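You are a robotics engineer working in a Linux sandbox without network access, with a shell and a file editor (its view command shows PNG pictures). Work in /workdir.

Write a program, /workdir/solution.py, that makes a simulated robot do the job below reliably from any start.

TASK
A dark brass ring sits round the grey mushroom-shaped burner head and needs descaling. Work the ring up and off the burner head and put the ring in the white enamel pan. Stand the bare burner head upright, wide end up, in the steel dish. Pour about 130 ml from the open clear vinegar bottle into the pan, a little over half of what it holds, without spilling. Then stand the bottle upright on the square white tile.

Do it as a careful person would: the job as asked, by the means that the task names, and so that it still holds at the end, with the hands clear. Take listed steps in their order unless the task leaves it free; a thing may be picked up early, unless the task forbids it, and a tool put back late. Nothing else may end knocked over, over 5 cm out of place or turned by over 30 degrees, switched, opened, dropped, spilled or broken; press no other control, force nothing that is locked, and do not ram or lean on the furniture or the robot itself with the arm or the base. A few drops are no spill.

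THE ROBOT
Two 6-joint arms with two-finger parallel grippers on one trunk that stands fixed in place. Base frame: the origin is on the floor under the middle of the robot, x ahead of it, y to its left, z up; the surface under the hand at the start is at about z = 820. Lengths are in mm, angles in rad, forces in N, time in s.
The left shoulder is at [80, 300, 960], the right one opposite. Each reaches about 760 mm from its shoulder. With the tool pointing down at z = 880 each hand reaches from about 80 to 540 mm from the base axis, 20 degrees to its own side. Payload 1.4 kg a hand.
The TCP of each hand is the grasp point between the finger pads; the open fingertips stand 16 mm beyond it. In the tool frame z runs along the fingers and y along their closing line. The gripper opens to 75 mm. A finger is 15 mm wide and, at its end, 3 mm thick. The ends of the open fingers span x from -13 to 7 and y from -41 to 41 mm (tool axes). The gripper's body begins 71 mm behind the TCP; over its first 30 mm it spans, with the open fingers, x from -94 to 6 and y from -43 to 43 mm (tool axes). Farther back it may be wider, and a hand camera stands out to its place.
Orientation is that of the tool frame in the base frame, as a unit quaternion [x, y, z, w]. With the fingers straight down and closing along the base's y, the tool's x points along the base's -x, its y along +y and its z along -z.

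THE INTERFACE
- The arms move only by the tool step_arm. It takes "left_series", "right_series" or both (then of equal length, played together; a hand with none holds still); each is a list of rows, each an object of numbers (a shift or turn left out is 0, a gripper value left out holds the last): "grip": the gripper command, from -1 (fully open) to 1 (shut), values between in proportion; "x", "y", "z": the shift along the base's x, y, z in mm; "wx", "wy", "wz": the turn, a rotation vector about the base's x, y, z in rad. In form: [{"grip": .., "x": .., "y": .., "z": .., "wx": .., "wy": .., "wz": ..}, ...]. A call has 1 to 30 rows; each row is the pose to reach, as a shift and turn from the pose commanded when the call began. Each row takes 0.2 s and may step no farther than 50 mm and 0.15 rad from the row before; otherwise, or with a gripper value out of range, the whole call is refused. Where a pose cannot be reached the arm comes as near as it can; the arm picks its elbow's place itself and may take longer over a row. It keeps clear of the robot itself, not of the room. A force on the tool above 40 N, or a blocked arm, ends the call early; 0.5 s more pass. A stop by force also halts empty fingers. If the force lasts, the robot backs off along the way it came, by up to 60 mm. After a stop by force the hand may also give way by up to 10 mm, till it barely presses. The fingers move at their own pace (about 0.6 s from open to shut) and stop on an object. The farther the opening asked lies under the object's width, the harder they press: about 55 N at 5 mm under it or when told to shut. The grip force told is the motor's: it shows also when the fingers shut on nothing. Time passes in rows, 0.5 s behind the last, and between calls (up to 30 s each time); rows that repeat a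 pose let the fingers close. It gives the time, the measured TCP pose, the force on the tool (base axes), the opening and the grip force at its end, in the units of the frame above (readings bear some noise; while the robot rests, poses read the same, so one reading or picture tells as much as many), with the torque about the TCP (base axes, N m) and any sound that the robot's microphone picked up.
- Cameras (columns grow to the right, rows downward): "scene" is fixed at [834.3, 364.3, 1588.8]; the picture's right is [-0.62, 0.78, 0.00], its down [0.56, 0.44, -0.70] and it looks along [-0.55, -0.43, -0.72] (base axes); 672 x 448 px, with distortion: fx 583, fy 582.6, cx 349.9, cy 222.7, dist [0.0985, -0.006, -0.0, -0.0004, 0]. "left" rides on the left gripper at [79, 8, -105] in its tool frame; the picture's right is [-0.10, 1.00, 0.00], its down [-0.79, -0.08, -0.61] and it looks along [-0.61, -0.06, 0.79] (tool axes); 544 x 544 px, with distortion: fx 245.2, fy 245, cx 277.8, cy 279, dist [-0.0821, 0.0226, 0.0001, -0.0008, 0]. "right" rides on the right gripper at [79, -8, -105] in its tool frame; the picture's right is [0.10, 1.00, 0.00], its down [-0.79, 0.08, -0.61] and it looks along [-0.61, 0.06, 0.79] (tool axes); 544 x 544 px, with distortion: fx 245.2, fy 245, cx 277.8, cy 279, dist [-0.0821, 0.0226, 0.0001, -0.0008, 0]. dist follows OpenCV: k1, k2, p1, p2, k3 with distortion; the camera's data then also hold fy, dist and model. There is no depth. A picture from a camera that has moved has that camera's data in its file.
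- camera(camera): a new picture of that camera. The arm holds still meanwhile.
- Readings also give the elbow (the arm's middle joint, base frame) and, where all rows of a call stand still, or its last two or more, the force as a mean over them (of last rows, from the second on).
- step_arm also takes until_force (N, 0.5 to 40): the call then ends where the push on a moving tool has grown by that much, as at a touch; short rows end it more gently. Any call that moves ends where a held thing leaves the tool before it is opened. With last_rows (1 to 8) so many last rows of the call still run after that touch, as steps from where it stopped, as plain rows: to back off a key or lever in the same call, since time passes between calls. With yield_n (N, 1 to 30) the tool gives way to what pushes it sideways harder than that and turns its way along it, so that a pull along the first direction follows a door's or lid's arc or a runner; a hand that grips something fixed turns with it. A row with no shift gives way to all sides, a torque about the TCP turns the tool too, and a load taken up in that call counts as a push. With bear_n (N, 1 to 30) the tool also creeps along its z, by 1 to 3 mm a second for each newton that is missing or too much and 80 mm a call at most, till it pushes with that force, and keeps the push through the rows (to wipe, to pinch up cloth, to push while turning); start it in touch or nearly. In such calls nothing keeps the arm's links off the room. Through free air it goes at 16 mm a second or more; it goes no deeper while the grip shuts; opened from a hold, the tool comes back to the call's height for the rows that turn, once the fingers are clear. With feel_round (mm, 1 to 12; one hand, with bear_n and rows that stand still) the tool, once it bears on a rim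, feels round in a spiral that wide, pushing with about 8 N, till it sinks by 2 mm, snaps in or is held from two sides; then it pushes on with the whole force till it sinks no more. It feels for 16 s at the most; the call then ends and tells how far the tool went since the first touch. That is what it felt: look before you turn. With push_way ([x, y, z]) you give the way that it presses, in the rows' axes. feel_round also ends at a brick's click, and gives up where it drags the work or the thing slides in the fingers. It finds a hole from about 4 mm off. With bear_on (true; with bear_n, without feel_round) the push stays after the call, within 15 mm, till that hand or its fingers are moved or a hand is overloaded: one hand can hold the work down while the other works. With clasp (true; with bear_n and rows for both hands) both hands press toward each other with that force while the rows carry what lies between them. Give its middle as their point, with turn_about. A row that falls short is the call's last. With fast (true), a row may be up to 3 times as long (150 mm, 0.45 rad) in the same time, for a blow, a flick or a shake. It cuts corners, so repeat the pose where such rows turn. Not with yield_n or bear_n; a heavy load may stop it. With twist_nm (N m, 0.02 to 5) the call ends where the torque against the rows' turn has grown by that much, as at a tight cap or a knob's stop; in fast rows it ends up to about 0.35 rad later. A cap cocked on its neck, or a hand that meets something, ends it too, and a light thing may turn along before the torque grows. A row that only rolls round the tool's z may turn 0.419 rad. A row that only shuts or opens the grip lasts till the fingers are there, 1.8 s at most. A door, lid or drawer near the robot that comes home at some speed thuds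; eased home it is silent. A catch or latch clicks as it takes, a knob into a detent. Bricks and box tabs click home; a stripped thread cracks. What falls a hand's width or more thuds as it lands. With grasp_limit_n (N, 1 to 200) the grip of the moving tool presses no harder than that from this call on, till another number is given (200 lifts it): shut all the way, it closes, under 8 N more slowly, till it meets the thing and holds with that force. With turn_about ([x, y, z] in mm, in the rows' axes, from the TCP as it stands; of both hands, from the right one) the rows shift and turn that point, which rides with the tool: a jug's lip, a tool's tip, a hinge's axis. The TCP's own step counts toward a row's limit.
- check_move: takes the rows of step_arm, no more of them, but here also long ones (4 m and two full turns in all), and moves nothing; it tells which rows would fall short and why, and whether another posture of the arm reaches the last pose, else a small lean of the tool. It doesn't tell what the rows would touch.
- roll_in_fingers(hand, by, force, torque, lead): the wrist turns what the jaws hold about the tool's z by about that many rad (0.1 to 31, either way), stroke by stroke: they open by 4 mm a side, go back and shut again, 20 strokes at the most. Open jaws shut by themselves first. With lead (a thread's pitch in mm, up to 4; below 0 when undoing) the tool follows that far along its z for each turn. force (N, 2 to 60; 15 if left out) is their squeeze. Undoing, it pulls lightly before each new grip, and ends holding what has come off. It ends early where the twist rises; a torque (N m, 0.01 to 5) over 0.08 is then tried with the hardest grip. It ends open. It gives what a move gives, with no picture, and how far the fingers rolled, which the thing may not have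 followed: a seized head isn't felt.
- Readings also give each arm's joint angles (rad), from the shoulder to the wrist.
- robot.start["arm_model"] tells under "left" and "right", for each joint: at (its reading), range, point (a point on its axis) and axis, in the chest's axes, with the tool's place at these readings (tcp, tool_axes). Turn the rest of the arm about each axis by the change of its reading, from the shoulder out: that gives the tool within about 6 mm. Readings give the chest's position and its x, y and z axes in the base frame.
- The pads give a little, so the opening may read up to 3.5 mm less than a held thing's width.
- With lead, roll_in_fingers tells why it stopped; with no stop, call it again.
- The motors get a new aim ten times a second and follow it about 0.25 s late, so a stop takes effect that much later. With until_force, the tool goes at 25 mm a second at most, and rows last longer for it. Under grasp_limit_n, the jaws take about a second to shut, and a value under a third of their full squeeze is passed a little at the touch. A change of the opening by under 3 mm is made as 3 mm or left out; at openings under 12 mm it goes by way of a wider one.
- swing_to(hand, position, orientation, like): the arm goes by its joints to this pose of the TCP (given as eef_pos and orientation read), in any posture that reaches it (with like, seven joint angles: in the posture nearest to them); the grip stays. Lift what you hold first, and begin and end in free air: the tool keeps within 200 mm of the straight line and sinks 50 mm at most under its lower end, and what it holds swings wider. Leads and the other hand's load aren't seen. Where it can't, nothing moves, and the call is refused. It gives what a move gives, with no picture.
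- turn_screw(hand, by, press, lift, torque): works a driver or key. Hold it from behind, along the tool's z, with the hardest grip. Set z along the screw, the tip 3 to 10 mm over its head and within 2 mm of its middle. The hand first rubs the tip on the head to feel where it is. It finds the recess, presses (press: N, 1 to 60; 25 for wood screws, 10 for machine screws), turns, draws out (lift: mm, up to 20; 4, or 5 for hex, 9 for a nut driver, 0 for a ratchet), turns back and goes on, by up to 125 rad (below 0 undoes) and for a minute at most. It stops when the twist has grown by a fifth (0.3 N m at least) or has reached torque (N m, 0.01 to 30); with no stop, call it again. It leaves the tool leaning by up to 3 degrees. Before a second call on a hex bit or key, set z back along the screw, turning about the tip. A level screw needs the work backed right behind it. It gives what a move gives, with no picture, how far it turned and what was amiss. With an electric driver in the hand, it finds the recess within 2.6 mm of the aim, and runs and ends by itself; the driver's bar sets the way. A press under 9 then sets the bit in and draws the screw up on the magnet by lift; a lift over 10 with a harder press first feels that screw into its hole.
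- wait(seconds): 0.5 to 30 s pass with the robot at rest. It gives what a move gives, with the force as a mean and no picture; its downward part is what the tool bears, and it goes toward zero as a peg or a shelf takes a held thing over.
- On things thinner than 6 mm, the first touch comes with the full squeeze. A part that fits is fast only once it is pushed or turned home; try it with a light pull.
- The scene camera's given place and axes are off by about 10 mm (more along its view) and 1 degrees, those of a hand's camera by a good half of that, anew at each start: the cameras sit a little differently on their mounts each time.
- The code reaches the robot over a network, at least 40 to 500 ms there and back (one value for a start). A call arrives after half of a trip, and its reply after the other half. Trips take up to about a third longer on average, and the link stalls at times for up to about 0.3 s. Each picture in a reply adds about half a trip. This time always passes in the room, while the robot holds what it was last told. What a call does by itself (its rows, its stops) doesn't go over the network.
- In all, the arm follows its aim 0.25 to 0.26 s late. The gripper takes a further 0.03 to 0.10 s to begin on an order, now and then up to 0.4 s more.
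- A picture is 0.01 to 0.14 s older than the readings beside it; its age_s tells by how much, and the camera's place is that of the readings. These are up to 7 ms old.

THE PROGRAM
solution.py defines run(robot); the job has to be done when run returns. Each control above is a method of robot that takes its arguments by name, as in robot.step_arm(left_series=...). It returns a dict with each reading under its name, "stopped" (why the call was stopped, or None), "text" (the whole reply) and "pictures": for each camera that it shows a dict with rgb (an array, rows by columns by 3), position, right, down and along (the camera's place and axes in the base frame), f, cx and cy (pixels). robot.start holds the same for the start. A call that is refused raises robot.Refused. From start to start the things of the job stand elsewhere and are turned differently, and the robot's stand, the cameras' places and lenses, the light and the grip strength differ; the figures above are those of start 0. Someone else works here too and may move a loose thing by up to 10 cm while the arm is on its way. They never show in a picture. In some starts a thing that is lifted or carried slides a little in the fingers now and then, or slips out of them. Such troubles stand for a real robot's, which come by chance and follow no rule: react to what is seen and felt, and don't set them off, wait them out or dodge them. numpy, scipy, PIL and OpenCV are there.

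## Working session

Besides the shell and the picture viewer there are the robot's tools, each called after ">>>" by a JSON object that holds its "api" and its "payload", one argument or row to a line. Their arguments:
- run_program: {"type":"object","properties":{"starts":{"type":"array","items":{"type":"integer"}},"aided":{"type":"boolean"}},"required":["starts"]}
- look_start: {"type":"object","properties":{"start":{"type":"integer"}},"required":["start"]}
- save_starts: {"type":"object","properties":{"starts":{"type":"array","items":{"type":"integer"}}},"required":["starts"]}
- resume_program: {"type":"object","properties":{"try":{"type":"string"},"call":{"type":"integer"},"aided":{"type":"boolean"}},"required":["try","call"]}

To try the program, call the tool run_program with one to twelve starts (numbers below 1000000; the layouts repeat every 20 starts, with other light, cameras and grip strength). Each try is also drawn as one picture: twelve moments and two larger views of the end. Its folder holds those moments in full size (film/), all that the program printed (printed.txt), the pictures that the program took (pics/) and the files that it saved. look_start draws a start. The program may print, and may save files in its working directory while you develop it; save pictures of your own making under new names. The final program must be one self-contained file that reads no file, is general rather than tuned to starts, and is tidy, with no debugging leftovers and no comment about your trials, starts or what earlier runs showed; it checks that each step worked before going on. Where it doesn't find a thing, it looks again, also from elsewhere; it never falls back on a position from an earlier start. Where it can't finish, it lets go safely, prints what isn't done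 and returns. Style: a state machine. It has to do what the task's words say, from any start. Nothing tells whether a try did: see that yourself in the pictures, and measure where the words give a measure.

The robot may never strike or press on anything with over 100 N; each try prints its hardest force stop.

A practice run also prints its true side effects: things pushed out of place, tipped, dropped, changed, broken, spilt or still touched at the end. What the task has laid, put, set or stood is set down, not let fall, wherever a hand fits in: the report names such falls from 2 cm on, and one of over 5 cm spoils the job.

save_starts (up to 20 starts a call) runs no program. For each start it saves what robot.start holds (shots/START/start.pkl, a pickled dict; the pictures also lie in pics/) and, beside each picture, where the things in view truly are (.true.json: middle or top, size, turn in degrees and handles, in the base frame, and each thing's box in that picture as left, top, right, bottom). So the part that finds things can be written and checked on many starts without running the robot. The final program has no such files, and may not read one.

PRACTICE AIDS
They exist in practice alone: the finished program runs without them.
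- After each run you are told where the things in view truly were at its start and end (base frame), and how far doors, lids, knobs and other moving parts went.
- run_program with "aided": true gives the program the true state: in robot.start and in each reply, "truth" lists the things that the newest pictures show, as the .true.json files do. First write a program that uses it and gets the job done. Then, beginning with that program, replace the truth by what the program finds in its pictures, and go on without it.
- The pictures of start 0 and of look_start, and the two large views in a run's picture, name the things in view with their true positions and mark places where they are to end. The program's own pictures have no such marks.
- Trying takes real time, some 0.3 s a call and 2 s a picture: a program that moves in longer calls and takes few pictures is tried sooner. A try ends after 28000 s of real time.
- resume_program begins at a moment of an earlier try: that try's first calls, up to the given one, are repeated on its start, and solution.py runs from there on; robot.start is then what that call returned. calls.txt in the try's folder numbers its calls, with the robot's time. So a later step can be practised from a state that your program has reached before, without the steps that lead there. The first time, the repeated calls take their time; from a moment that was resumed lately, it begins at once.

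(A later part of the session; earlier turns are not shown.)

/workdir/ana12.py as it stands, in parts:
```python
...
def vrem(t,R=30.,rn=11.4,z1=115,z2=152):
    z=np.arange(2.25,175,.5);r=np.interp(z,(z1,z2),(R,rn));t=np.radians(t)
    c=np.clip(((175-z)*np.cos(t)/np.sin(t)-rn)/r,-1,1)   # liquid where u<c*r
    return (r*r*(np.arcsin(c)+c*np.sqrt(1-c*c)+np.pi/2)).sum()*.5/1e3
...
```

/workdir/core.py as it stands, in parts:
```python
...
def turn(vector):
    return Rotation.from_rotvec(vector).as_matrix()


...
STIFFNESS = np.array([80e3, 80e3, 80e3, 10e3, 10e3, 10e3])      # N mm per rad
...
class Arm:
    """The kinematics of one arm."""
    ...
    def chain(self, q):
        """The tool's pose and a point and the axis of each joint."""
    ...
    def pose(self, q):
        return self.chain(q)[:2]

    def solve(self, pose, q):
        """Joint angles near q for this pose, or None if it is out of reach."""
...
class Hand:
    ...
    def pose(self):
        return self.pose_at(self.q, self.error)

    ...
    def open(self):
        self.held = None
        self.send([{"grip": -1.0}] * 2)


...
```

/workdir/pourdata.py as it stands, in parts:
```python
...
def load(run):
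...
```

```bash
cd /workdir; cat p2_hand.py
```

```text
# ----------------------------------------------------------------------------------- hands

STICTION = np.radians([0.19, 0.39, 0.37, 0.31, 0.28, 0.23])     # lead that gets a joint moving
STIFFNESS = np.array([80e3, 80e3, 80e3, 10e3, 10e3, 10e3])      # N mm per rad
WEIGHT = {"ring": 0.6, "head": 1.0, "bottle": 2.5}              # N
OPEN = 75.0
FINGER_EDGES = [[(6, 2, 17), (6, 8, -9), (6, 28, -58), (6, 28, -71)], [(6, 0, 17), (6, 0, -71)],
                [(-7, 2, 16), (-85, 26, -62), (-85, 0, -71)]]
BODY = np.array(list(itertools.product((-94, -60, -27, 6), (-43, -14, 14, 43), (-71, -101))), float)
LINK_RADIUS = 45.0


class Trouble(Exception):
    """A step did not go as planned."""


def spaced(corners, step):
    """Points along a chain of lines, no farther apart than the step."""
    corners = np.array(corners, float)
    return np.vstack([np.linspace(a, b, 1 + int(np.ceil(np.linalg.norm(b - a) / step)))
                      for a, b in zip(corners, corners[1:])])


def tool_axes(bearing, pitch):
    """Fingers pointing at this bearing and this far under the level, the camera below them."""
    along = np.cos(pitch) * heading(bearing) - np.sin(pitch) * UP
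    across = heading(bearing + np.pi / 2)
    return np.c_[np.cross(across, along), across, along]


def between(start, goal, share):
    (p0, R0), (p1, R1) = start, goal
    return p0 + share * (p1 - p0), turn(share * turn_vector(R1 @ R0.T)) @ R0


def gap(start, goal):
    """Distance and angle between two poses."""
    return np.linalg.norm(goal[0] - start[0]), np.linalg.norm(turn_vector(goal[1] @ start[1].T))


class Arm:
    """The kinematics of one arm."""

    def __init__(self, model, chest):
        self.used = [k for k, axis in enumerate(model["axis"]) if np.linalg.norm(axis) > 0.5]
        self.rest, self.range, points, axes = (np.array(model[key], float)[self.used]
                                               for key in ("at", "range", "point", "axis"))
        self.points, self.axes = points + chest, unit(axes)
        upper, fore = unit(np.diff(self.points[1:4], axis=0))
        self.range[2, 0] = self.rest[2] - np.arccos(upper @ fore) + 0.22    # keep the elbow bent
        self.tool = (np.array(model["tcp"]) + chest,
                     Rotation.from_matrix(np.transpose(model["tool_axes"])).as_matrix())

    def chain(self, q):
        """The tool's pose and a point and the axis of each joint."""
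        R, shift = np.eye(3), np.zeros(3)
        points, axes = np.empty((6, 3)), np.empty((6, 3))
        for k, Q in enumerate(turn(self.axes * (q - self.rest)[:, None])):
            points[k], axes[k] = R @ self.points[k] + shift, R @ self.axes[k]
            R = R @ Q
            shift = points[k] - R @ self.points[k]
        return R @ self.tool[0] + shift, R @ self.tool[1], points, axes

    def pose(self, q):
        return self.chain(q)[:2]

    def solve(self, pose, q):
        """Joint angles near q for this pose, or None if it is out of reach."""
        for _ in range(25):
            p, R, points, axes = self.chain(q)
            error = np.r_[pose[0] - p, 200 * turn_vector(pose[1] @ R.T)]
            if np.linalg.norm(error) < 0.1:
                return q
            J = np.vstack([np.cross(axes, p - points).T, 200 * axes.T])
            step = J.T @ np.linalg.solve(J @ J.T + 25 * np.eye(6), error)
            step *= min(1.0, 0.4 / abs(step).max())
            q = np.clip(q + step, self.range[:, 0] + 0.03, self.range[:, 1] - 0.03)
        return None

    def sag(self, q, weight):
        """How far the joints give way under a weight in the hand."""
        p, _, points, axes = self.chain(q)
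        return -weight * np.cross(axes, p - points)[:, 2] / STIFFNESS


class Hand:
    """One arm with its gripper. Its poses are the true ones, as far as the cameras tell."""

    def __init__(self, robot, side, on_reply):
        self.robot, self.side, self.on_reply = robot, side, on_reply
        self.sign = 1.0 if side == "left" else -1.0
        self.arm = Arm(robot.start["arm_model"][side], np.array(robot.start["chest position"]))
        self.base = self.arm.points[0] * [1, 1, 0]
        self.error = np.zeros(9)    # true minus read: six joint angles and a shift
        self.mount = None           # the camera's pose in the tool frame
        self.held = None            # the thing in the fingers, in the tool frame
        self.weight = 0.0           # the load that the commands allow for
        self.read(robot.start)
        self.aim = self.q           # joint angles of the commanded pose
        self.lean = np.zeros(6)     # side of its friction band that each joint was pushed to

    def read(self, reply):
        self.q = np.array(reply[self.side + "_joint angles"], float)[self.arm.used]
        self.width = reply[self.side + "_grip_width"]

    def pose_at(self, q, error):
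        p, R = self.arm.pose(q + error[:6])
        return p + error[6:], R

    def pose(self):
        return self.pose_at(self.q, self.error)

    def joints(self, pose, near=None):
        """The readings at which the tool truly has this pose, or None."""
        near = self.q if near is None else near
        q = self.arm.solve((pose[0] - self.error[6:], pose[1]), near + self.error[:6])
        return None if q is None else q - self.error[:6]

    def bearing(self, point):
        return bearing_of(point - self.base)

    def station(self, radius, inward, z, pitch, swivel=0.0):
        """A pose given about the arm's own base, with angles in degrees toward the middle."""
        bearing, swivel = -self.sign * np.radians([inward, swivel])
        return (self.base + radius * heading(bearing) + z * UP,
                tool_axes(bearing + swivel, np.radians(pitch)))

    def finger_points(self, width):
        points = np.vstack([spaced(edge, 12.0) for edge in FINGER_EDGES]) + [0, width / 2, 0]
        return [points, points * [1, -1, 1]]

    def balls(self, width, held):
        """Centres in the tool frame and radii of balls that stand for the hand and its load."""
        camera = np.array([82.0, 8 * self.sign, -111.0])
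        groups = [(np.vstack([*self.finger_points(width), BODY]), 0.0), (camera[None], 20.0),
                  (spaced([(10, 0, -125), camera], 20.0), 10.0),
                  (spaced([(-44, 0, -110), (-44, 0, -190)], 27.0), 40.0)]
        if held:
            radius, rim = RADIUS[held.name], heading(np.arange(12) * np.pi / 6)
            circles = [(radius, 0), (radius, HEIGHT[held.name])] if held.name != "bottle" else [
                (radius, 0), (radius, 40), (radius, 80), (radius, 115), (13, 152), (13, 175)]
            groups.append((held.to_base(np.vstack([r * rim + z * UP for r, z in circles])), 0.0))
        return (np.vstack([points for points, _ in groups]),
                np.concatenate([np.full(len(points), radius) for points, radius in groups]))

    def link_points(self, q):
        return spaced(self.arm.chain(q)[2][1:5], 40.0)

    def follow(self, poses, weight=None, trimmed=False):
        """Moves through the poses, one a row, leading each joint by its friction and load.

        A trimmed move also keeps whatever further lead the joints have at its start.
        """
        weight = self.weight if weight is None else weight
        q, lean, aims = self.q, self.lean, [self.aim]
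        bias = trimmed * (self.aim - q - STICTION * lean + self.arm.sag(q, self.weight))
        for k, pose in enumerate(poses):
            before, q = q, self.joints(pose, q)
            if q is None:
                raise Trouble(f"the {self.side} hand cannot reach its aim")
            lean = np.where(abs(q - before) > 0.001, np.sign(q - before), lean)
            load = np.interp(k + 1, (0, min(4, len(poses))), (self.weight, weight))
            aim = q + STICTION * lean - self.arm.sag(q, load) + bias
            shift, angle = gap(self.arm.pose(aims[-1]), self.arm.pose(aim))
            aims.extend(np.linspace(aims[-1], aim, 2 + int(max(shift / 42, angle / 0.12)))[1:])
        self.lean, self.weight = lean, weight
        for first in range(1, len(aims), 30):
            p0, R0 = self.arm.pose(self.aim)
            self.aim = aims[first:first + 30][-1]
            self.send([dict(zip(("x", "y", "z", "wx", "wy", "wz"),
                                map(float, np.r_[p - p0, turn_vector(R @ R0.T)])))
                       for p, R in map(self.arm.pose, aims[first:first + 30])])

    def send(self, rows, **options):
        try:
            reply = self.robot.step_arm(**{self.side + "_series": rows}, **options)
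        except self.robot.Refused as refusal:
            self.aim = self.q
            raise Trouble(f"a move was refused: {refusal}") from refusal
        self.on_reply(reply)
        if reply["stopped"]:
            self.aim, self.lean = self.q, np.zeros(6)
            raise Trouble(f"a move was {reply['stopped']}")

    def glide(self, waypoints, speed=120.0, weight=None):
        """Moves in straight lines, easing in and out of each waypoint."""
        poses, start = [], self.pose()
        for goal in waypoints:
            shift, angle = gap(start, goal)
            count = 2 + int(max(shift, 250 * angle) / (0.2 * speed))
            shares = (1 - np.cos(np.pi * np.arange(1, count + 1) / count)) / 2
            poses += [between(start, goal, share) for share in shares]
            start = goal
        self.follow(poses, weight)

    def settle(self, pose, tolerance=1.5):
        """Corrects what the soft joints have left of a move."""
        for _ in range(4):
            shift, angle = gap(self.pose(), pose)
            if max(shift, 120 * angle) < tolerance:
                return
            self.follow([between(self.pose(), pose, 0.6), pose], trimmed=True)

    def shut(self, force):
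        self.send([{"grip": 1.0}] * 2, grasp_limit_n=force)

    def open(self):
        self.held = None
        self.send([{"grip": -1.0}] * 2)
```

```bash
cd /workdir; cat p3_world.py
```

```text
# ----------------------------------------------------------------------------------- world

NAMES = ("pan", "ring", "head", "tile", "dish", "bottle")
SLOTS = {"left": slice(0, 9), "right": slice(9, 18), "scene": slice(18, 24),
         **{name: slice(24 + 3 * k, 27 + 3 * k) for k, name in enumerate(NAMES)}}
HAND_SPREAD = np.r_[np.radians([0.7, 0.5, 0.5, 1.5, 1.5, 1.5]), 2.0, 2.0, 3.0]
HAND_DRIFT = np.r_[np.radians([0.03, 0.05, 0.05, 0.15, 0.15, 0.15]), 0.6, 0.6, 0.6]
SCENE_SPREAD = np.r_[np.radians([1.0, 1.0, 1.0]), 12.0, 12.0, 12.0]
THING_DRIFT = np.array([0.6, 0.6, 0.005])
SURE = {"pan": 0.55, "ring": 0.38, "head": 0.3, "tile": 0.55, "dish": 0.4, "bottle": 0.25}
CUBE = np.array(list(itertools.product((-1.0, 1.0), repeat=3)))


class World:
    """One Gaussian belief about the errors of hands and cameras and the places of the things."""

    def __init__(self, robot):
        self.robot = robot
        self.hands = {side: Hand(robot, side, self.read) for side in ("left", "right")}
        self.mean = np.zeros(24 + 3 * len(NAMES))
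        self.covariance = np.diag(np.r_[HAND_SPREAD, HAND_SPREAD, SCENE_SPREAD,
                                        np.ones(3 * len(NAMES))] ** 2)
        self.heights = {}       # foot height of each thing that has been found
        self.doubted = set()    # things that are no longer seen where they were
        self.views = {}         # the last view of each camera
        self.mounts = {side: [] for side in self.hands}
        self.given_mount = {}
        for side in self.hands:
            view = View(side, robot.start["pictures"][side])
            R = Rotation.from_quat(robot.start[side + "_orientation"]).as_matrix()
            self.given_mount[side] = ((view.p - robot.start[side + "_eef_pos"]) @ R, R.T @ view.R)
            self.find_mount(view)

    def read(self, reply):
        for hand in self.hands.values():
            hand.read(reply)

    def other(self, hand):
        return self.hands["left" if hand.side == "right" else "right"]

    def thing(self, name, state=None):
        x, y, yaw = (self.mean if state is None else state)[SLOTS[name]]
        return Thing(name, (x, y, self.heights[name]), turn(yaw * UP) if name == "tile" else None)

    def things(self, state=None, doubted=True):
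        return [self.thing(name, state) for name in self.heights
                if doubted or name not in self.doubted]

    def knows(self, name):
        return name in self.heights and name not in self.doubted

    def put(self, thing, spread):
        slot = SLOTS[thing.name]
        self.mean[slot] = *thing.p[:2], bearing_of(thing.R[:, 0])
        self.covariance[slot, :] = self.covariance[:, slot] = 0
        self.covariance[slot, slot] = np.diag([spread ** 2, spread ** 2, 0.01])
        self.heights[thing.name] = float(rest_height(thing.name, thing.p, self.things()))
        self.doubted.discard(thing.name)

    def remove(self, name):
        del self.heights[name]
        self.doubted.discard(name)

    def find_mount(self, view):
        """Tells from the outline of the fingers how a hand's camera truly sits."""
        hand, (p, R) = self.hands[view.camera], self.given_mount[view.camera]
        fingers = Fingers(hand.width)

        def model(x):
            return (p + x[3:], R @ turn(x[:3])), [fingers]

        spread = np.array([0.006, 0.006, 0.006, 5.0, 3.0, 5.0])
        self.mounts[hand.side].append(fit(view, model, np.zeros(6), np.diag(spread ** 2))[0])
        hand.mount = model(np.median(self.mounts[hand.side], 0))[0]

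    def picture(self, camera):
        """A new view, with the robot's own parts blanked out."""
        picture = self.robot.camera(camera=camera)["pictures"][camera]
        view, slot = View(camera, picture), SLOTS[camera]
        if camera == "scene":
            p0, R0 = view.p, view.R
            view.placed = lambda x: (p0 + x[slot][3:], R0 @ turn(x[slot][:3]))
        else:
            owner = self.hands[camera]
            if not owner.held and len(self.mounts[camera]) < 3:
                self.find_mount(View(camera, picture))
            q, mount = owner.q, owner.mount

            def placed(x):
                p, R = owner.pose_at(q, x[slot])
                return p + R @ mount[0], R @ mount[1]

            view.placed = placed
        view.p, view.R = view.placed(self.mean)
        for hand in self.hands.values():
            p, R = hand.pose()
            for part in (*hand.finger_points(hand.width), BODY):
                view.blank_out(part @ R.T + p, 4)
            if hand.side != camera:
                joints = np.vstack([hand.arm.chain(hand.q)[2][1:5], p + R @ (-44, 0, -120)])
                for ends in zip(joints, joints[1:]):
                    view.blank_out(np.vstack([end + 32 * CUBE for end in ends]), 4)
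                view.blank_out(p + (hand.mount[0] + 18 * CUBE) @ R.T, 4)
            if hand.held:
                view.blockers.append(hand.held.moved(p, R))
        self.views[camera] = view
        return view

    def absorb(self, views):
        """The belief after these views; the stored one stays as it is."""
        drift = np.r_[HAND_DRIFT, HAND_DRIFT, 0.02 * SCENE_SPREAD, np.tile(THING_DRIFT, len(NAMES))]
        mean, covariance = self.mean, self.covariance + np.diag(drift ** 2)
        if self.things(doubted=False):
            for view in views:
                mean, covariance = fit(view, lambda x: (view.placed(x), self.things(x, False)),
                                       mean, covariance)
        return mean, covariance

    def evidence(self, name, views, state):
        """Mean support for a thing in the views, and how many whole outlines they show of it."""
        things = self.things(state, False)
        marks = []
        for view in views:
            view.p, view.R = view.placed(state)
            marks.append(view.support(self.thing(name, state), things))
        support, share = np.array(marks).T
        return support @ share / max(share.sum(), 1e-6), share.sum()

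    def look(self, cameras, sought=NAMES):
        """Takes pictures, checks the known things in them and searches for missing ones."""
        views = [self.picture(camera) for camera in cameras]
        belief = self.absorb(views)
        evidence = {t.name: self.evidence(t.name, views, belief[0]) for t in self.things(None, False)}
        gone = {name for name, (support, seen) in evidence.items()
                if seen > 0.3 and support < SURE[name]}
        if gone:
            self.doubted |= gone
            belief = self.absorb(views)
        in_hand = [hand.held.name for hand in self.hands.values() if hand.held]
        for name in sought:
            if not self.knows(name) and name not in in_hand:
                belief = self.seek(name, views, belief)
        self.mean, self.covariance = belief
        for side, hand in self.hands.items():
            hand.error = self.mean[SLOTS[side]].copy()
        for view in views:
            view.p, view.R = view.placed(self.mean)

    def seek(self, name, views, belief):
        """Searches near a thing's last place, then everywhere. Returns the belief after that."""
        areas = [BENCH]
        if name in self.heights:
            areas.insert(0, [(c - 140, c + 140) for c in self.thing(name).p[:2]])
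        elif name == "head" and self.knows("ring"):
            areas.insert(0, [(c - 28, c + 28) for c in self.thing("ring", belief[0]).p[:2]])
        for area in areas:
            for view in views:
                view.p, view.R = view.placed(belief[0])
            found = search(views, name, area, self.things(belief[0], False))
            if found is None:
                continue
            before = copy.deepcopy((self.mean, self.covariance, self.heights, self.doubted))
            self.put(found, 15.0 if len(self.heights) < 2 else 6.0)
            self.heights[name] = found.p[2]
            trial = self.absorb(views)
            support, seen = self.evidence(name, views, trial[0])
            if seen > 0.25 * len(views) and support > SURE[name] + 0.03:
                return trial
            self.mean, self.covariance, self.heights, self.doubted = before
        return belief

    def check_hold(self, hand):
        """Measures in the hand's last view how the held thing lies in the fingers."""
        view, (p, R) = self.views[hand.side], hand.pose()
        thing = fit_free(view, hand.held.moved(p, R), (0.06, 4.0))
        if view.support(thing)[0] > SURE[thing.name]:
            hand.held = thing.moved(-p @ R, R.T)


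# -------------------------------------------------------------------------------- planning

# How each thing is taken: height of the grip over its foot, how far beyond the TCP that point
# lies, pitches of the hand in degrees (the preferred one first), distance from which the hand
# moves in, squeeze, and lift.
Grasp = collections.namedtuple("Grasp", "height beyond pitches standoff force lift")
GRASPS = {"ring": Grasp(26.0, 7.0, (50, 55, 45, 40, 35), 55.0, 25.0, 75.0),
          "head": Grasp(42.0, 4.0, (50, 55, 60, 45, 40, 35), 45.0, 25.0, 70.0),
          "bottle": Grasp(85.0, -2.0, (20, 15, 10), 65.0, 200.0, 60.0)}
SWIVELS = np.radians([0, -10, 10, -20, 20, -30, 30, -40, 40, -50, 50])
ROOM = 18.0             # clearance that is thought ample
CLUTTER = 75.0          # height over the table that the tipped bottle keeps


def planned_hold(name, pitch):
    """The thing in the tool frame as it should lie after a grasp at this pitch."""
    grasp, R = GRASPS[name], tool_axes(0.0, np.radians(pitch))
    return Thing(name, R.T @ (-grasp.height * UP) + [0, 0, grasp.beyond], R.T)


def holding_pose(held, foot, bearing, tip=np.zeros(3)):
    """The tool's pose that stands the held thing at foot, then tips it about there."""
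    axis = held.R[:, 2]
    ahead = unit(UP - axis[2] * axis)
    R = turn(tip) @ turn(bearing * UP) @ np.array([ahead, np.cross(axis, ahead), axis])
    return foot - R @ held.p, R


def facing(R):
    """The bearing of a hand whose fingers point ahead or down."""
    return bearing_of(R[:, 2] - R[:, 0])


def shifted(pose, back=0.0, up=0.0):
    """The pose moved level against the way the fingers point, and up."""
    p, R = pose
    return p - back * heading(facing(R)) + up * UP, R


def within_reach(hand, pose):
    """The pose, with the fingers raised toward the level as far as is needed to reach it."""
    p, R = pose
    for angle in np.radians(np.arange(0, 19, 3)):
        eased = p, turn(-angle * heading(facing(R) + np.pi / 2)) @ R
        if hand.joints(shifted(eased, back=-6.0)) is not None:
            return eased
    return pose


def pouring_pose(hand, pan, way, tilt):
    """The tool's pose that holds the bottle at this tilt with its mouth over the pan."""
    bearing, twist, rise = way
    tip = hand.sign * tilt * heading(bearing)
    axis = turn(tip) @ UP
    z = max(CLUTTER + HEIGHT["bottle"] * axis[2] + RADIUS["bottle"] * np.sin(tilt),
            110 + rise + 90 * axis[2])
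    mouth = pan.p + 12 * hand.sign * heading(bearing + np.pi / 2) + z * UP
    return holding_pose(hand.held, mouth - HEIGHT["bottle"] * axis, bearing - hand.sign * twist, tip)


class Planner:
    """Chooses poses and ways that keep a hand clear of the things and of the other arm."""

    def __init__(self, world):
        self.world = world

    def room(self, hand, poses, width=OPEN, held=None, ignored=()):
        """The clearance at each of the poses; far below 0 from the first one out of reach on."""
        other = self.world.other(hand)
        other_points, other_radii = self.solid(other, other.balls(other.width, other.held),
                                               other.pose(), other.q)
        things = [thing for thing in self.world.things() if thing.name not in ignored]
        balls, q = hand.balls(width, held), hand.q
        rooms = np.full(len(poses), -1000.0)
        for k, pose in enumerate(poses):
            q = hand.joints(pose, q)
            if q is None:
                break
            points, radii = self.solid(hand, balls, pose, q)
            distances = [points[:, 2] - TABLE, (cdist(points, other_points) - other_radii).min(1) - 15,
                         *(thing.distance(points) for thing in things)]
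            rooms[k] = (np.min(distances, 0) - radii).min()
        return rooms

    @staticmethod
    def solid(hand, balls, pose, q):
        links = hand.link_points(q)
        return (np.vstack([balls[0] @ pose[1].T + pose[0], links]),
                np.r_[balls[1], np.full(len(links), LINK_RADIUS)])

    def best(self, options):
        """Of (cost, function that gives the clearance, result): the best merit and result."""
        best = -np.inf, None
        for cost, room, result in sorted(options, key=lambda option: option[0]):
            if ROOM - cost <= best[0]:
                break
            best = max(best, (min(room(), ROOM) - cost, result), key=lambda pair: pair[0])
        return best

    def pick(self, hand, name, pitch):
        """Merit and bearing of the best way to take a thing at this pitch."""
        held, foot = planned_hold(name, pitch), self.world.thing(name).p
        standoff = GRASPS[name].standoff

        def room(bearing):
            pose = holding_pose(held, foot, bearing)
            poses = [shifted(pose, back, up) for back, up in
                     ((standoff, 10), (standoff / 2, 5), (-8, 0), (0, 25))]
            ignored = (name, "head") if name == "ring" else (name,)
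            return self.room(hand, poses, ignored=ignored).min()

        bearings = hand.bearing(foot) + SWIVELS
        return self.best((6 * abs(swivel), functools.partial(room, bearing), bearing)
                         for swivel, bearing in zip(SWIVELS, bearings))

    def place(self, hand, held, target):
        """Merit, and offset, bearing and tip, of the best way to stand a thing on its target."""
        foot = self.world.thing(target).p + FLOOR[target] * UP
        toward = hand.bearing(foot)

        def room(offset, bearing, tip):
            pose = holding_pose(held, foot + offset, bearing, tip)
            poses = [shifted(pose, -4), *([shifted(pose, 70)] if held.name == "bottle" else [])]
            return self.room(hand, poses, ignored=(held.name,)).min()

        options = []
        for swivel, nearer, angle in itertools.product(
                SWIVELS, (0, 8) if target == "tile" else (0, 10, 20),
                np.radians((0, 5, 10) if held.name == "ring" else (0,))):
            way = (RADIUS[held.name] * np.sin(angle) * UP - nearer * heading(toward), toward + swivel,
                   -angle * heading(toward + swivel + np.pi / 2))
            options.append((6 * abs(swivel) + 0.15 * nearer + 30 * angle,
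                            functools.partial(room, *way), way))
        return self.best(options)

    def grasp(self, name, target):
        """The hand, pitch and bearing that serve best to take a thing and set it down again."""
        best = -np.inf, None
        usual = "left" if self.world.thing(target).p[1] > 0 else "right"
        for (rank, pitch), hand in itertools.product(enumerate(GRASPS[name].pitches),
                                                     self.world.hands.values()):
            cost = 0.4 * rank + (hand.side != usual)
            merit, bearing = self.pick(hand, name, pitch)
            if merit - cost > best[0]:
                merit = min(merit, self.place(hand, planned_hold(name, pitch), target)[0])
                best = max(best, (merit - cost, (hand, pitch, bearing)), key=lambda pair: pair[0])
        if best[0] < -15:
            raise Trouble(f"no hand can bring the {name} to the {target}")
        return best[1]

    def pour(self, hand):
        """Bearing of the tipping axis, twist of the hand about the bottle, and extra height."""
        pan = self.world.thing("pan")

        def room(way):
            poses = [pouring_pose(hand, pan, way, tilt)
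                     for tilt in np.radians((0, 20, 40, 60, 75, 85, 92, 100))]
            farther = poses[-2][0] + 8 * heading(hand.bearing(pan.p)), poses[-2][1]
            return self.room(hand, [*poses, farther], hand.width, hand.held).min()

        ways = [(hand.bearing(pan.p) + swivel, twist, rise) for swivel, twist, rise
                in itertools.product(SWIVELS, np.radians((20, 10, 0)), (0, 12, 24))]
        merit, way = self.best((6 * abs(way[0] - hand.bearing(pan.p)) + 0.2 * way[2] - way[1],
                                functools.partial(room, way), way) for way in ways)
        if merit < -5:
            raise Trouble("the bottle cannot be tipped over the pan")
        return way

    def watch(self, hand):
        """A pose from which this hand's camera looks into the pan, well clear of the other hand."""
        middle = self.world.thing("pan").p + 25 * UP
        options = []
        for swivel, distance, slope in itertools.product(SWIVELS, (260, 290, 320, 360),
                                                         np.radians((44, 38, 32))):
            bearing = hand.bearing(middle) + swivel
            R = tool_axes(bearing, slope + np.radians(10))
            eye = middle + distance * (np.sin(slope) * UP - np.cos(slope) * heading(bearing))
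            pose = eye - R @ hand.mount[0], R
            options.append((3 * abs(swivel) + 0.03 * distance - 10 * slope,
                            lambda pose=pose: self.room(hand, [pose])[0] - 15, pose))
        return self.best(options)[1]

    def route(self, hand, goal, ignored=()):
        """Waypoints from where the hand is to the goal."""
        start = hand.pose()
        options = [[goal]]
        for rise, pull in itertools.product((0, 35, 70, 110, 150), (0, 70, 140, 210)):
            level = max(start[0][2], goal[0][2]) + rise
            middle = between(start, goal, 0.5)
            over = [shifted(pose, back, level - pose[0][2])
                    for pose, back in ((start, 0), (middle, pull), (goal, 0))]
            options.append([over[1], goal])
            options.append([over[0], over[1], over[2], goal] if pull else [over[0], over[2], goal])
        options.sort(key=lambda way: sum(gap(a, b)[0] + 30 for a, b in zip([start] + way, way)))
        best = -np.inf, None
        for way in options:
            way = [within_reach(hand, pose) for pose in way[:-1]] + [goal]
            poses = [between(a, b, share) for a, b in zip([start] + way, way)
                     for share in np.linspace(0, 1, 2 + int(gap(a, b)[0] / 20))]
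            rooms = self.room(hand, poses, hand.width, hand.held, ignored)
            points = np.array([p for p, _ in poses])
            needed = np.minimum(*(rooms[end] - 2 + 0.2 * np.linalg.norm(points - points[end], axis=1)
                                  for end in (0, -1)))
            merit = (rooms - np.minimum(needed, ROOM)).min() if rooms[-1] > -1000 else -np.inf
            best = max(best, (merit, way), key=lambda pair: pair[0])
            if merit >= 0:
                break
        if best[0] < -10:
            raise Trouble(f"the {hand.side} hand has no free way")
        return best[1]
```

```bash
cd /workdir; cat p4_job.py; echo ------; cat dev_pour.py; echo ------; cat devwrap.py; echo -----; cat ana12.py; echo ----; cat ana9.py; echo ----; cat ana10.py; echo ---; cat pourdata.py
```

```text
# ------------------------------------------------------------------------------------- job

STEPS = (("ring", "pan"), ("head", "dish"), ("bottle", "tile"))
GRIP_WIDTH = {"ring": 67.5, "head": 46.5, "bottle": 61.0}
LOOKOUTS = ((320, 15, 1060, 55, 12), (400, 28, 1070, 45, 0), (420, 0, 1060, 48, 5),
            (330, 30, 1080, 50, 25))
CAMERAS = ("scene", "left", "right")


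class Job:
    """The state machine. Each state is a method that returns the next one."""

    def __init__(self, robot):
        self.robot = robot
        self.world = World(robot)
        self.planner = Planner(self.world)
        self.hand = self.name = self.target = self.pitch = self.bearing = None
        self.poured = False

    def run(self):
        state = self.begin
        while state:
            state = state()

    def look(self, hand):
        self.world.look(("scene", self.world.other(hand).side, hand.side))
        if hand.held:
            self.world.check_hold(hand)

    def travel(self, hand, goal, ignored=()):
        hand.glide(self.planner.route(hand, goal, ignored), 90.0 if hand.held else 130.0)

    def park(self, hand, lookout=0):
        goal = hand.station(*LOOKOUTS[lookout])
        if gap(hand.pose(), goal)[0] > 30:
            self.travel(hand, goal)

    def begin(self):
        for hand in self.world.hands.values():
            hand.glide([within_reach(hand, shifted(hand.pose(), up=80)), hand.station(*LOOKOUTS[0])])
        self.world.look(("scene",), ("pan", "ring"))
        return self.survey

    def survey(self):
        for lookout in range(len(LOOKOUTS)):
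            for hand in self.world.hands.values():
                self.park(hand, lookout)
            self.world.look(CAMERAS)
            if all(map(self.world.knows, NAMES)):
                break
        return self.choose

    def stands_in(self, name, target):
        return flat_distance(self.world.thing(name).p, self.world.thing(target).p) < 40

    def choose(self):
        for self.name, self.target in STEPS:
            if not self.stands_in(self.name, self.target):
                return self.approach
        return None

    def grasp_pose(self):
        return holding_pose(planned_hold(self.name, self.pitch), self.world.thing(self.name).p,
                            self.bearing)

    def approach(self):
        self.hand, self.pitch, self.bearing = self.planner.grasp(self.name, self.target)
        standoff = GRASPS[self.name].standoff
        self.travel(self.hand, within_reach(self.hand, shifted(self.grasp_pose(), standoff + 10, 60)))
        self.look(self.hand)
        self.travel(self.hand, shifted(self.grasp_pose(), standoff, 10))
        self.look(self.hand)
        return self.take

    def take(self):
        hand, grasp = self.hand, GRASPS[self.name]
        pose = self.grasp_pose()
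        hand.settle(shifted(pose, grasp.standoff, 10))
        hand.glide([pose], 40.0)
        hand.settle(pose)
        hand.shut(grasp.force)
        hand.held = planned_hold(self.name, self.pitch)
        self.world.remove(self.name)
        return self.lift

    def lift(self):
        hand = self.hand
        pose = hand.pose()
        hand.glide([within_reach(hand, shifted(pose, up=GRASPS[self.name].lift))], 35.0, WEIGHT[self.name])
        self.look(hand)
        return self.pour if self.name == "bottle" and not self.poured else self.carry

    def pour(self):
        return self.carry

    def place_pose(self, way):
        offset, bearing, tip = way
        foot = self.world.thing(self.target).p + FLOOR[self.target] * UP + offset
        return holding_pose(self.hand.held, foot, bearing, tip)

    def carry(self):
        hand = self.hand
        self.way = self.planner.place(hand, hand.held, self.target)[1]
        up = HEIGHT[self.target] - FLOOR[self.target] + 22
        self.travel(hand, within_reach(hand, shifted(self.place_pose(self.way), up=up)))
        self.look(hand)
        return self.set_down

    def set_down(self):
        hand = self.hand
        pose = self.place_pose(self.way)
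        hand.glide([shifted(pose, up=12)], 40.0)
        hand.settle(shifted(pose, up=10))
        hand.glide([shifted(pose, up=-4)], 20.0, 0.0)
        thing = hand.held.moved(*hand.pose())
        hand.open()
        self.world.put(thing, 4.0)
        if self.name == "bottle":
            hand.glide([shifted(hand.pose(), 70, 10)], 40.0)
        else:
            hand.glide([within_reach(hand, shifted(hand.pose(), 10, 65))], 40.0)
        self.look(hand)
        self.park(hand)
        return self.choose


def run(robot):
    Job(robot).run()
------
from core import *
class J(Job):
    LAST=92
    def snap(s,tag,cams):
        for c in cams:
            v=s.world.picture(c);h=s.hand
            s.R.extra.append(dict(tag=tag,cam=c,call=len(s.R.calls)-1,p=v.p,R=v.R,free=v.free,clock=s.R.clock,things=[(t.name,t.p,t.R) for t in s.world.things()],
                bottle=(lambda t:(t.p,t.R))(h.held.moved(*h.pose())),truth=dict(s.R.truth)))
    def weigh(s,tag):
        h=s.hand;pose=h.pose();o=[]
        for k in range(6):
            h.glide([shifted(pose,up=25*((k+1)%2))],40.)
            o.append(h.aim-h.q)
        s.R.extra.append(dict(tag=tag,cam=None,lead=np.array(o),sag=h.arm.sag(h.q,1.)))
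        s.R.log('weigh',-np.mean(o,0)[1:4]/h.arm.sag(h.q,1.)[1:4]*100)
    def pour(s):
        h=s.hand;w=s.world;o=w.other(h)
        way=s.planner.pour(h);s.R.log('way',np.degrees(way[0]-h.bearing(w.thing('pan').p)),np.degrees(way[1]),way[2])
        at=lambda d:pouring_pose(h,w.thing('pan'),way,np.radians(d))
        s.snap('lifted',[h.side])
        s.travel(h,at(0));s.look(h);s.weigh('w0');s.snap('before',[h.side,o.side])
        def tilt(a,b,rate):
            h.follow([at(d) for d in np.linspace(a,b,2+int(abs(b-a)/rate/.2))[1:]],trimmed=True)
        for a in (20,40,60):
            tilt(a-20,a,12);s.snap('t%d'%a,[h.side])
        tilt(60,68,10);h.settle(at(68))
        if o.mount is not None:s.travel(o,s.planner.watch(o))
        s.look(h);h.settle(at(68));s.snap('ref',[o.side,h.side]);a=68
        for b in [73,*range(76,s.LAST+1,2)]:
            tilt(a,b,3);a=b
            s.snap('a%d'%b,[o.side])
            for k in 'bc':
                h.read(s.robot.wait(seconds=2));s.snap(k+'%d'%b,[o.side]+[h.side]*(k=='c'))
            t=h.held.moved(*h.pose());s.R.log('tilt',b,'%.1f'%np.degrees(t.tilt()),s.R.truth.get('bottle',{}).get('tilt'),h.pose()[0]-at(b)[0])
        s.snap('end',['scene'])
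        tilt(a,68,10);h.read(s.robot.wait(seconds=2));s.snap('final',[o.side,h.side]);s.park(o)
        for a in (60,40,20,0):
            tilt(min(68,a+20),a,12);s.snap('u%d'%a,[h.side])
        s.weigh('w1');s.snap('after',[h.side,o.side]);s.poured=True
        return s.carry
------
"""dev wrapper: records all calls, logs estimates against truth (aided), prints a short log"""
import sys,pickle,time,traceback,numpy as np,cv2
import core
TN={'brass collar':'ring','stove burner head':'head','enamel soaking pan':'pan','steel parts dish':'dish','vinegar bottle':'bottle','glue drip tile':'tile'}
np.set_printoptions(precision=1,suppress=True,linewidth=200)
class Rec:
    def __init__(s,robot):
        s._r=robot;s.start=robot.start;s.Refused=robot.Refused;s.calls=[];s.truth={};s.clock=0;s.note(robot.start);s.lines=[];s.extra=[];s.npic=0
    def note(s,rep):
        for t in rep.get('truth') or []:
            if t['name'] in TN:s.truth[TN[t['name']]]=t
        s.clock=rep.get('clock',s.clock)
    def log(s,*a): s.lines.append('[%d %.0fs] '%(len(s.calls),s.clock)+' '.join(map(str,a)))
    def __getattr__(s,n):
        f=getattr(s._r,n)
        def g(**k):
            rep=f(**k);s.note(rep)
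            s.calls.append((n,k,rep))
            if rep.get('stopped'):s.log('STOPPED',rep['stopped'])
            snd=[l for l in rep.get('text','').split('\n') if 'sound' in l]
            if snd:s.log('SOUND',snd)
            return rep
        return g
def wrap(cls,n,f):
    o=getattr(cls,n);o=getattr(o,'orig',o)
    def g(*a,**k):
        r=o(*a,**k);f(a,r);return r
    g.orig=o;g.__name__=n;setattr(cls,n,g)
def foot(t): return np.array([*t['centre'][:2],t['foot_top_z'][0]])
def instrument(R):
    def looked(a,r):
        w=a[0];views=[w.views[c] for c in a[1]];o=[]
        for t in w.things():
            e=''
            if t.name in R.truth:e='%+.0f%+.0f'%tuple((t.p-foot(R.truth[t.name]))[:2])
            th=w.things(None,False)
            o.append('%s%s %s %s'%(t.name,'?'*(t.name in w.doubted),e,'/'.join('%.0f:%.0f'%(100*s,10*h) if h>.1 else '-' for s,h in (v.support(t,th) for v in views))))
        R.log('look',''.join(c[0] for c in a[1]),' | '.join(o))
    wrap(core.World,'look',looked)
    def held(a,r):
        w,h=a;t=h.held.moved(*h.pose());tr=R.truth.get(t.name)
        c=t.to_base(core.HEIGHT[t.name]/2*core.UP)
        R.log('hold',t.name,'w',h.width,'p',h.held.p,'axis',np.degrees(np.arctan2(-h.held.R[2,2],-h.held.R[0,2])).round(1),np.degrees(h.held.R[1,2]).round(1),'tilt %.1f'%np.degrees(t.tilt()),'sup %.2f'%w.views[h.side].support(t)[0],*(('err',c-tr['centre'],'true tilt',tr['tilt']) if tr else ()))
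    wrap(core.World,'check_hold',held)
    wrap(core.Planner,'grasp',lambda a,r:R.log('grasp',a[1],r[0].side,r[1],'sw',round(np.degrees(r[2]-r[0].bearing(a[0].world.thing(a[1]).p)))))
    def glided(a,r):
        h,g=a[0],a[1][-1];p,Q=h.pose();R.log('  glide',h.side[0],len(a[1]),g[0],'err',p-g[0],np.degrees(core.turn_vector(Q@g[1].T)))
    wrap(core.Hand,'glide',glided)
    def settled(a,r):
        h,g=a[0],a[1];p,Q=h.pose();R.log('  settle',h.side[0],'err',p-g[0],np.degrees(core.turn_vector(Q@g[1].T)))
    wrap(core.Hand,'settle',settled)
    wrap(core.Hand,'shut',lambda a,r:R.log('  shut',a[0].width))
def drive(robot,job=None):
    R=Rec(robot);instrument(R);t0=time.process_time();J=job or core.Job
    for n in [n for n in getattr(J,'STATES',()) ]:pass
    try:
        j=J(R);j.R=R;j.run()
    except Exception: R.log('EXC',traceback.format_exc());print(traceback.format_exc()[-600:])
    R.log('cpu %.0f'%(time.process_time()-t0))
    open('log.txt','w').write('\n'.join(R.lines)+'\n')
    pickle.dump((R.start,R.calls,R.extra),open('rec.pkl','wb'))
-----
from ana9 import *
def vrem(t,R=30.,rn=11.4,z1=115,z2=152):
    z=np.arange(2.25,175,.5);r=np.interp(z,(z1,z2),(R,rn));t=np.radians(t)
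    c=np.clip(((175-z)*np.cos(t)/np.sin(t)-rn)/r,-1,1)   # liquid where u<c*r
    return (r*r*(np.arcsin(c)+c*np.sqrt(1-c*c)+np.pi/2)).sum()*.5/1e3
def edges(v,ring):
    zs=np.arange(-8,46,.25);a=unwrap(v,ring.p,np.full(len(zs),33.),zs,np.radians(np.arange(-36,36.1,1.5)))
    y=(a[...,:2].mean(2)-a[...,2])/(a.mean(2)+.05);pr=np.median(y,1)
    top=np.median(pr[(zs>16)&(zs<28)]);lo=pr[zs<16].min();hi=pr[zs>28].min()
    i=np.argmin(np.where(zs<16,pr,9));k=i+np.argmax(pr[i:]>(top+lo)/2);e=np.interp((top+lo)/2,pr[k-1:k+1],zs[k-1:k+1])
    j=np.argmin(np.where(zs>28,pr,9));k=j-np.argmax(pr[j::-1]>(top+hi)/2);f=np.interp((top+hi)/2,pr[k:k+2][::-1],zs[k:k+2][::-1])
    return e,f,lo,top
if __name__=='__main__':
  print([(t,round(vrem(t))) for t in(76,78,80,82,84,86,88,90,92,94,96,104)])
  for run,true in(('006_start1',133),('006_start3',120),('006_start7',127),('006_start8',124),('007_start2',132),('007_start16',129)):
    D,st,calls=load(run);o=[];e0=None
    for k,v in D.items():
        if k[1]=='left' and k[0][0] in 'rcfp' or k in[('a88','left'),('b88','left'),('a92','left'),('b92','left')]:
            realign(v);e,f,lo,top=edges(v,v.things['ring'])
            if e0 is None:e0=e;f0=f;o.append('el %.0f ref %.1f %.1f |'%(np.degrees(np.arcsin(unit(v.p-v.things['ring'].p)[2])),e,f));continue
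            o.append('%s %.1f(%.1f)'%(k[0],e-e0,f-f0))
    print(run,true,*o)
----
from pourdata import *
def realign(v):
    p,R=v.p,v.R;T=[t for t in v.things.values() if t.name in('pan','dish','tile')]
    fit(v,lambda x:((p+x[3:],R@turn(x[:3])),T),np.zeros(6),np.diag(np.r_[[.008]*3,[3]*3]**2))
def unwrap(v,c,rad,zs,angs):
    b=bearing_of(c-v.p);P=c+rad[:,None,None]*heading(b+angs)[None]+zs[:,None,None]*UP
    return v.sample(v.project(P))
if __name__=='__main__':
  rows=[]
  for s in (1,3,7,8):
    D,st,calls=load(f'006_start{s}');r=[]
    for t in('ref','c84','c86','c88','c90','final'):
        v=D[t,'left'];realign(v);zs=np.arange(40,-8,-.33)
        a=unwrap(v,v.things['ring'].p,np.full(len(zs),32.),zs,np.radians(np.arange(-60,60,.5)))
        b=unwrap(v,v.things['pan'].p+4*UP,np.interp(zs,(0,51),(72,80)),zs,np.radians(np.arange(-100,100,200/240)))
        b=np.clip((b-b.mean(2,keepdims=True))*2+(b-.5)*1.5+.5,0,1)
        im=np.ascontiguousarray((np.vstack([a,b])*255).astype(np.uint8)[...,::-1])
        for z in(0,10):
            for o in(0,len(zs)):y=int((40-z)/.33)+o;im[y,::6]=(0,0,255)
        cv2.putText(im,f'{s} {t}',(3,14),0,.5,(0,0,255),1);r.append(im)
    rows.append(np.hstack(r))
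  cv2.imwrite('v/a.png',np.vstack(rows))
----
from pourdata import *
np.set_printoptions(precision=2)
def near_wall(v,zs=np.arange(125,5,-.25),angs=np.radians(np.arange(-75,75,1.)),r=29.5):
    b=v.bottle;e=b.to_local(v.p);P=b.to_base(r*heading(bearing_of(e)+angs)[None]+zs[:,None,None]*UP)
    a=v.sample(v.project(P));g=a.mean(2);g=(g-cv2.GaussianBlur(g,(0,0),14))*5+.5
    im=np.ascontiguousarray((np.clip(np.dstack([g]*3),0,1)*255).astype(np.uint8))
    for z in range(10,125,10):
        y=int((125-z)*4);im[y,:12]=im[y,-12:]=(0,0,255);cv2.putText(im,str(z),(13,y+4),0,.35,(0,0,255),1)
    return im
if __name__=='__main__':
  ims=[]
  for s in (1,3,7,8):
    D,st,calls=load(f'006_start{s}');a=Arm(st['arm_model']['right'],st['chest position'])
    for w,t in(('w0','before'),('w1','after')):
        print(s,w,'lead4 mrad',D[w]['lead'][:,3]*1e3,'sag',D[w]['sag'][3]*1e3)
        ex=pickle.load(open(f'runs/006_start{s}/rec.pkl','rb'))[2];c=[e['call'] for e in ex if e['tag']==t][0];T=[]
        for n,k,r in calls[c-6:c]:
            q=np.array(r['right_joint angles'])[a.used];p,R,P,A=a.chain(q);J=np.vstack([np.cross(A,p-P).T/1000,A.T]);T.append(J.T@np.r_[r['right_force'],r['right_torque']])
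        T=np.array(T);print('     tau4',T[:,3],'mean tau',T.mean(0),'F',np.mean([r['right_force'] for n,k,r in calls[c-6:c]],0))
        ims.append(near_wall(D[t,'right']))
  cv2.imwrite('v/a.png',np.hstack(ims))
---
import pickle,cv2,numpy as np
from core import *
np.set_printoptions(precision=1,suppress=True,linewidth=200)
def load(run):
    st,calls,ex=pickle.load(open(f'runs/{run}/rec.pkl','rb'));D={}
    for e in ex:
        if e['cam']:
            pic=calls[e['call']][2]['pictures'][e['cam']];v=View(e['cam'],pic);v.p,v.R,v.free=e['p'],e['R'],e['free'];v.rgb=pic['rgb']
            v.things={n:Thing(n,p,R) for n,p,R in e['things']};v.bottle=Thing('bottle',*e['bottle']);v.clock=e['clock'];v.truth=e['truth']
            D[e['tag'],e['cam']]=v
        else:D[e['tag']]=e
    return D,st,calls
def crop(v,P,w,h,sc,lab=''):
    x,y=v.project(P);M=np.array([[-sc,0,sc*(x+w/2)],[0,-sc,sc*(y+h/2)]]) if v.camera!='scene' else np.array([[sc,0,-sc*(x-w/2)],[0,sc,-sc*(y-h/2)]])
    im=cv2.warpAffine(v.rgb[...,::-1],M,(int(w*sc),int(h*sc)),flags=cv2.INTER_CUBIC);cv2.putText(im,lab,(3,14),0,.5,(0,0,255),1);return im
if __name__=='__main__':
    rows=[]
    for s in (1,3,7,8):
        D,_,_=load(f'006_start{s}')
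        rows.append(np.hstack([crop(D[t,'left'],D[t,'left'].things['pan'].p+45*UP,150,130,2.4,f'{s} {t}') for t in('ref','c82','a88','final')]))
    cv2.imwrite('v/a.png',np.vstack(rows))
```

```bash
cd /workdir; cat > ana13.py <<'EOF'
import pickle,numpy as np
from core import *
np.set_printoptions(precision=2,suppress=True,linewidth=200)
for run in ('006_start3','007_start16'):
    st,calls,ex=pickle.load(open(f'runs/{run}/rec.pkl','rb'))
    for side in('left','right'):
        a=Arm(st['arm_model'][side],np.array(st['chest position']));q0=np.array(st[side+'_joint angles'])[a.used];aim=q0.copy();P=a.pose(aim);X=[];Y=[]
        for n,k,r in calls:
            if n!='step_arm' or side+'_series' not in k:continue
            w=k[side+'_series'][-1];P=(P[0]+[w.get(c,0) for c in 'xyz'],turn([w.get(c,0) for c in('wx','wy','wz')])@P[1])
            q=np.array(r[side+'_joint angles'])[a.used];s=a.solve(P,q)
            if s is None:continue
            p,R,pts,A=a.chain(q);J=np.vstack([np.cross(A,p-pts).T,A.T]);tau=J.T@np.r_[r[side+'_force'],1000*np.array(r[side+'_torque'])]
            X.append(s-q);Y.append(tau/STIFFNESS)
        X,Y=np.degrees(X),np.degrees(Y)
        print(run,side,len(X),'slope',np.array([np.polyfit(Y[:,j],X[:,j],1)[0] for j in range(6)]),'off',(X+Y).mean(0),'sd',(X+Y).std(0),'raw sd',X.std(0))
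print(calls[5][2]['text'])
EOF
python3 ana13.py; python3 - <<'EOF'
import sys; sys.path.insert(0,'/workdir')
from ana12 import vrem
print([(t,round(vrem(t))) for t in(70,74,76,78,80,82,84,86,88,90,92,94,96,98,104)])
EOF
```

```text
006_start3 left 3 slope [ 0.21  0.59 -0.23 -0.    0.03 -0.15] off [ 0.21  0.32  0.77  4.89 -0.77  0.6 ] sd [ 0.44  1.53  1.26 11.52  0.98  0.87] raw sd [0.2  0.57 0.38 0.18 0.21 0.31]
006_start3 right 94 slope [-0.15 -0.69 -0.32 -0.01  0.01 -0.37] off [ 0.    0.12  0.07  0.83  0.01 -0.02] sd [0.34 0.78 0.84 6.06 1.64 0.59] raw sd [0.17 0.93 0.59 1.33 0.47 0.48]
007_start16 left 40 slope [-0.06 -0.13 -0.3   0.01  0.03 -0.24] off [-0.07  0.2   0.15  1.41 -0.16  0.14] sd [0.29 0.96 0.92 8.01 0.75 0.48] raw sd [0.16 0.68 0.54 0.56 0.26 0.24]
007_start16 right 88 slope [-0.11 -0.8  -0.52  0.    0.03 -0.25] off [ 0.05 -0.12  0.06 -0.13  0.08 -0.02] sd [0.3  0.42 0.53 4.14 1.41 0.51] raw sd [0.16 0.79 0.57 1.26 0.43 0.4 ]
taken
[(70, 337), (74, 311), (76, 293), (78, 269), (80, 241), (82, 212), (84, 182), (86, 152), (88, 123), (90, 95), (92, 68), (94, 44), (96, 25), (98, 13), (104, 1)]
```

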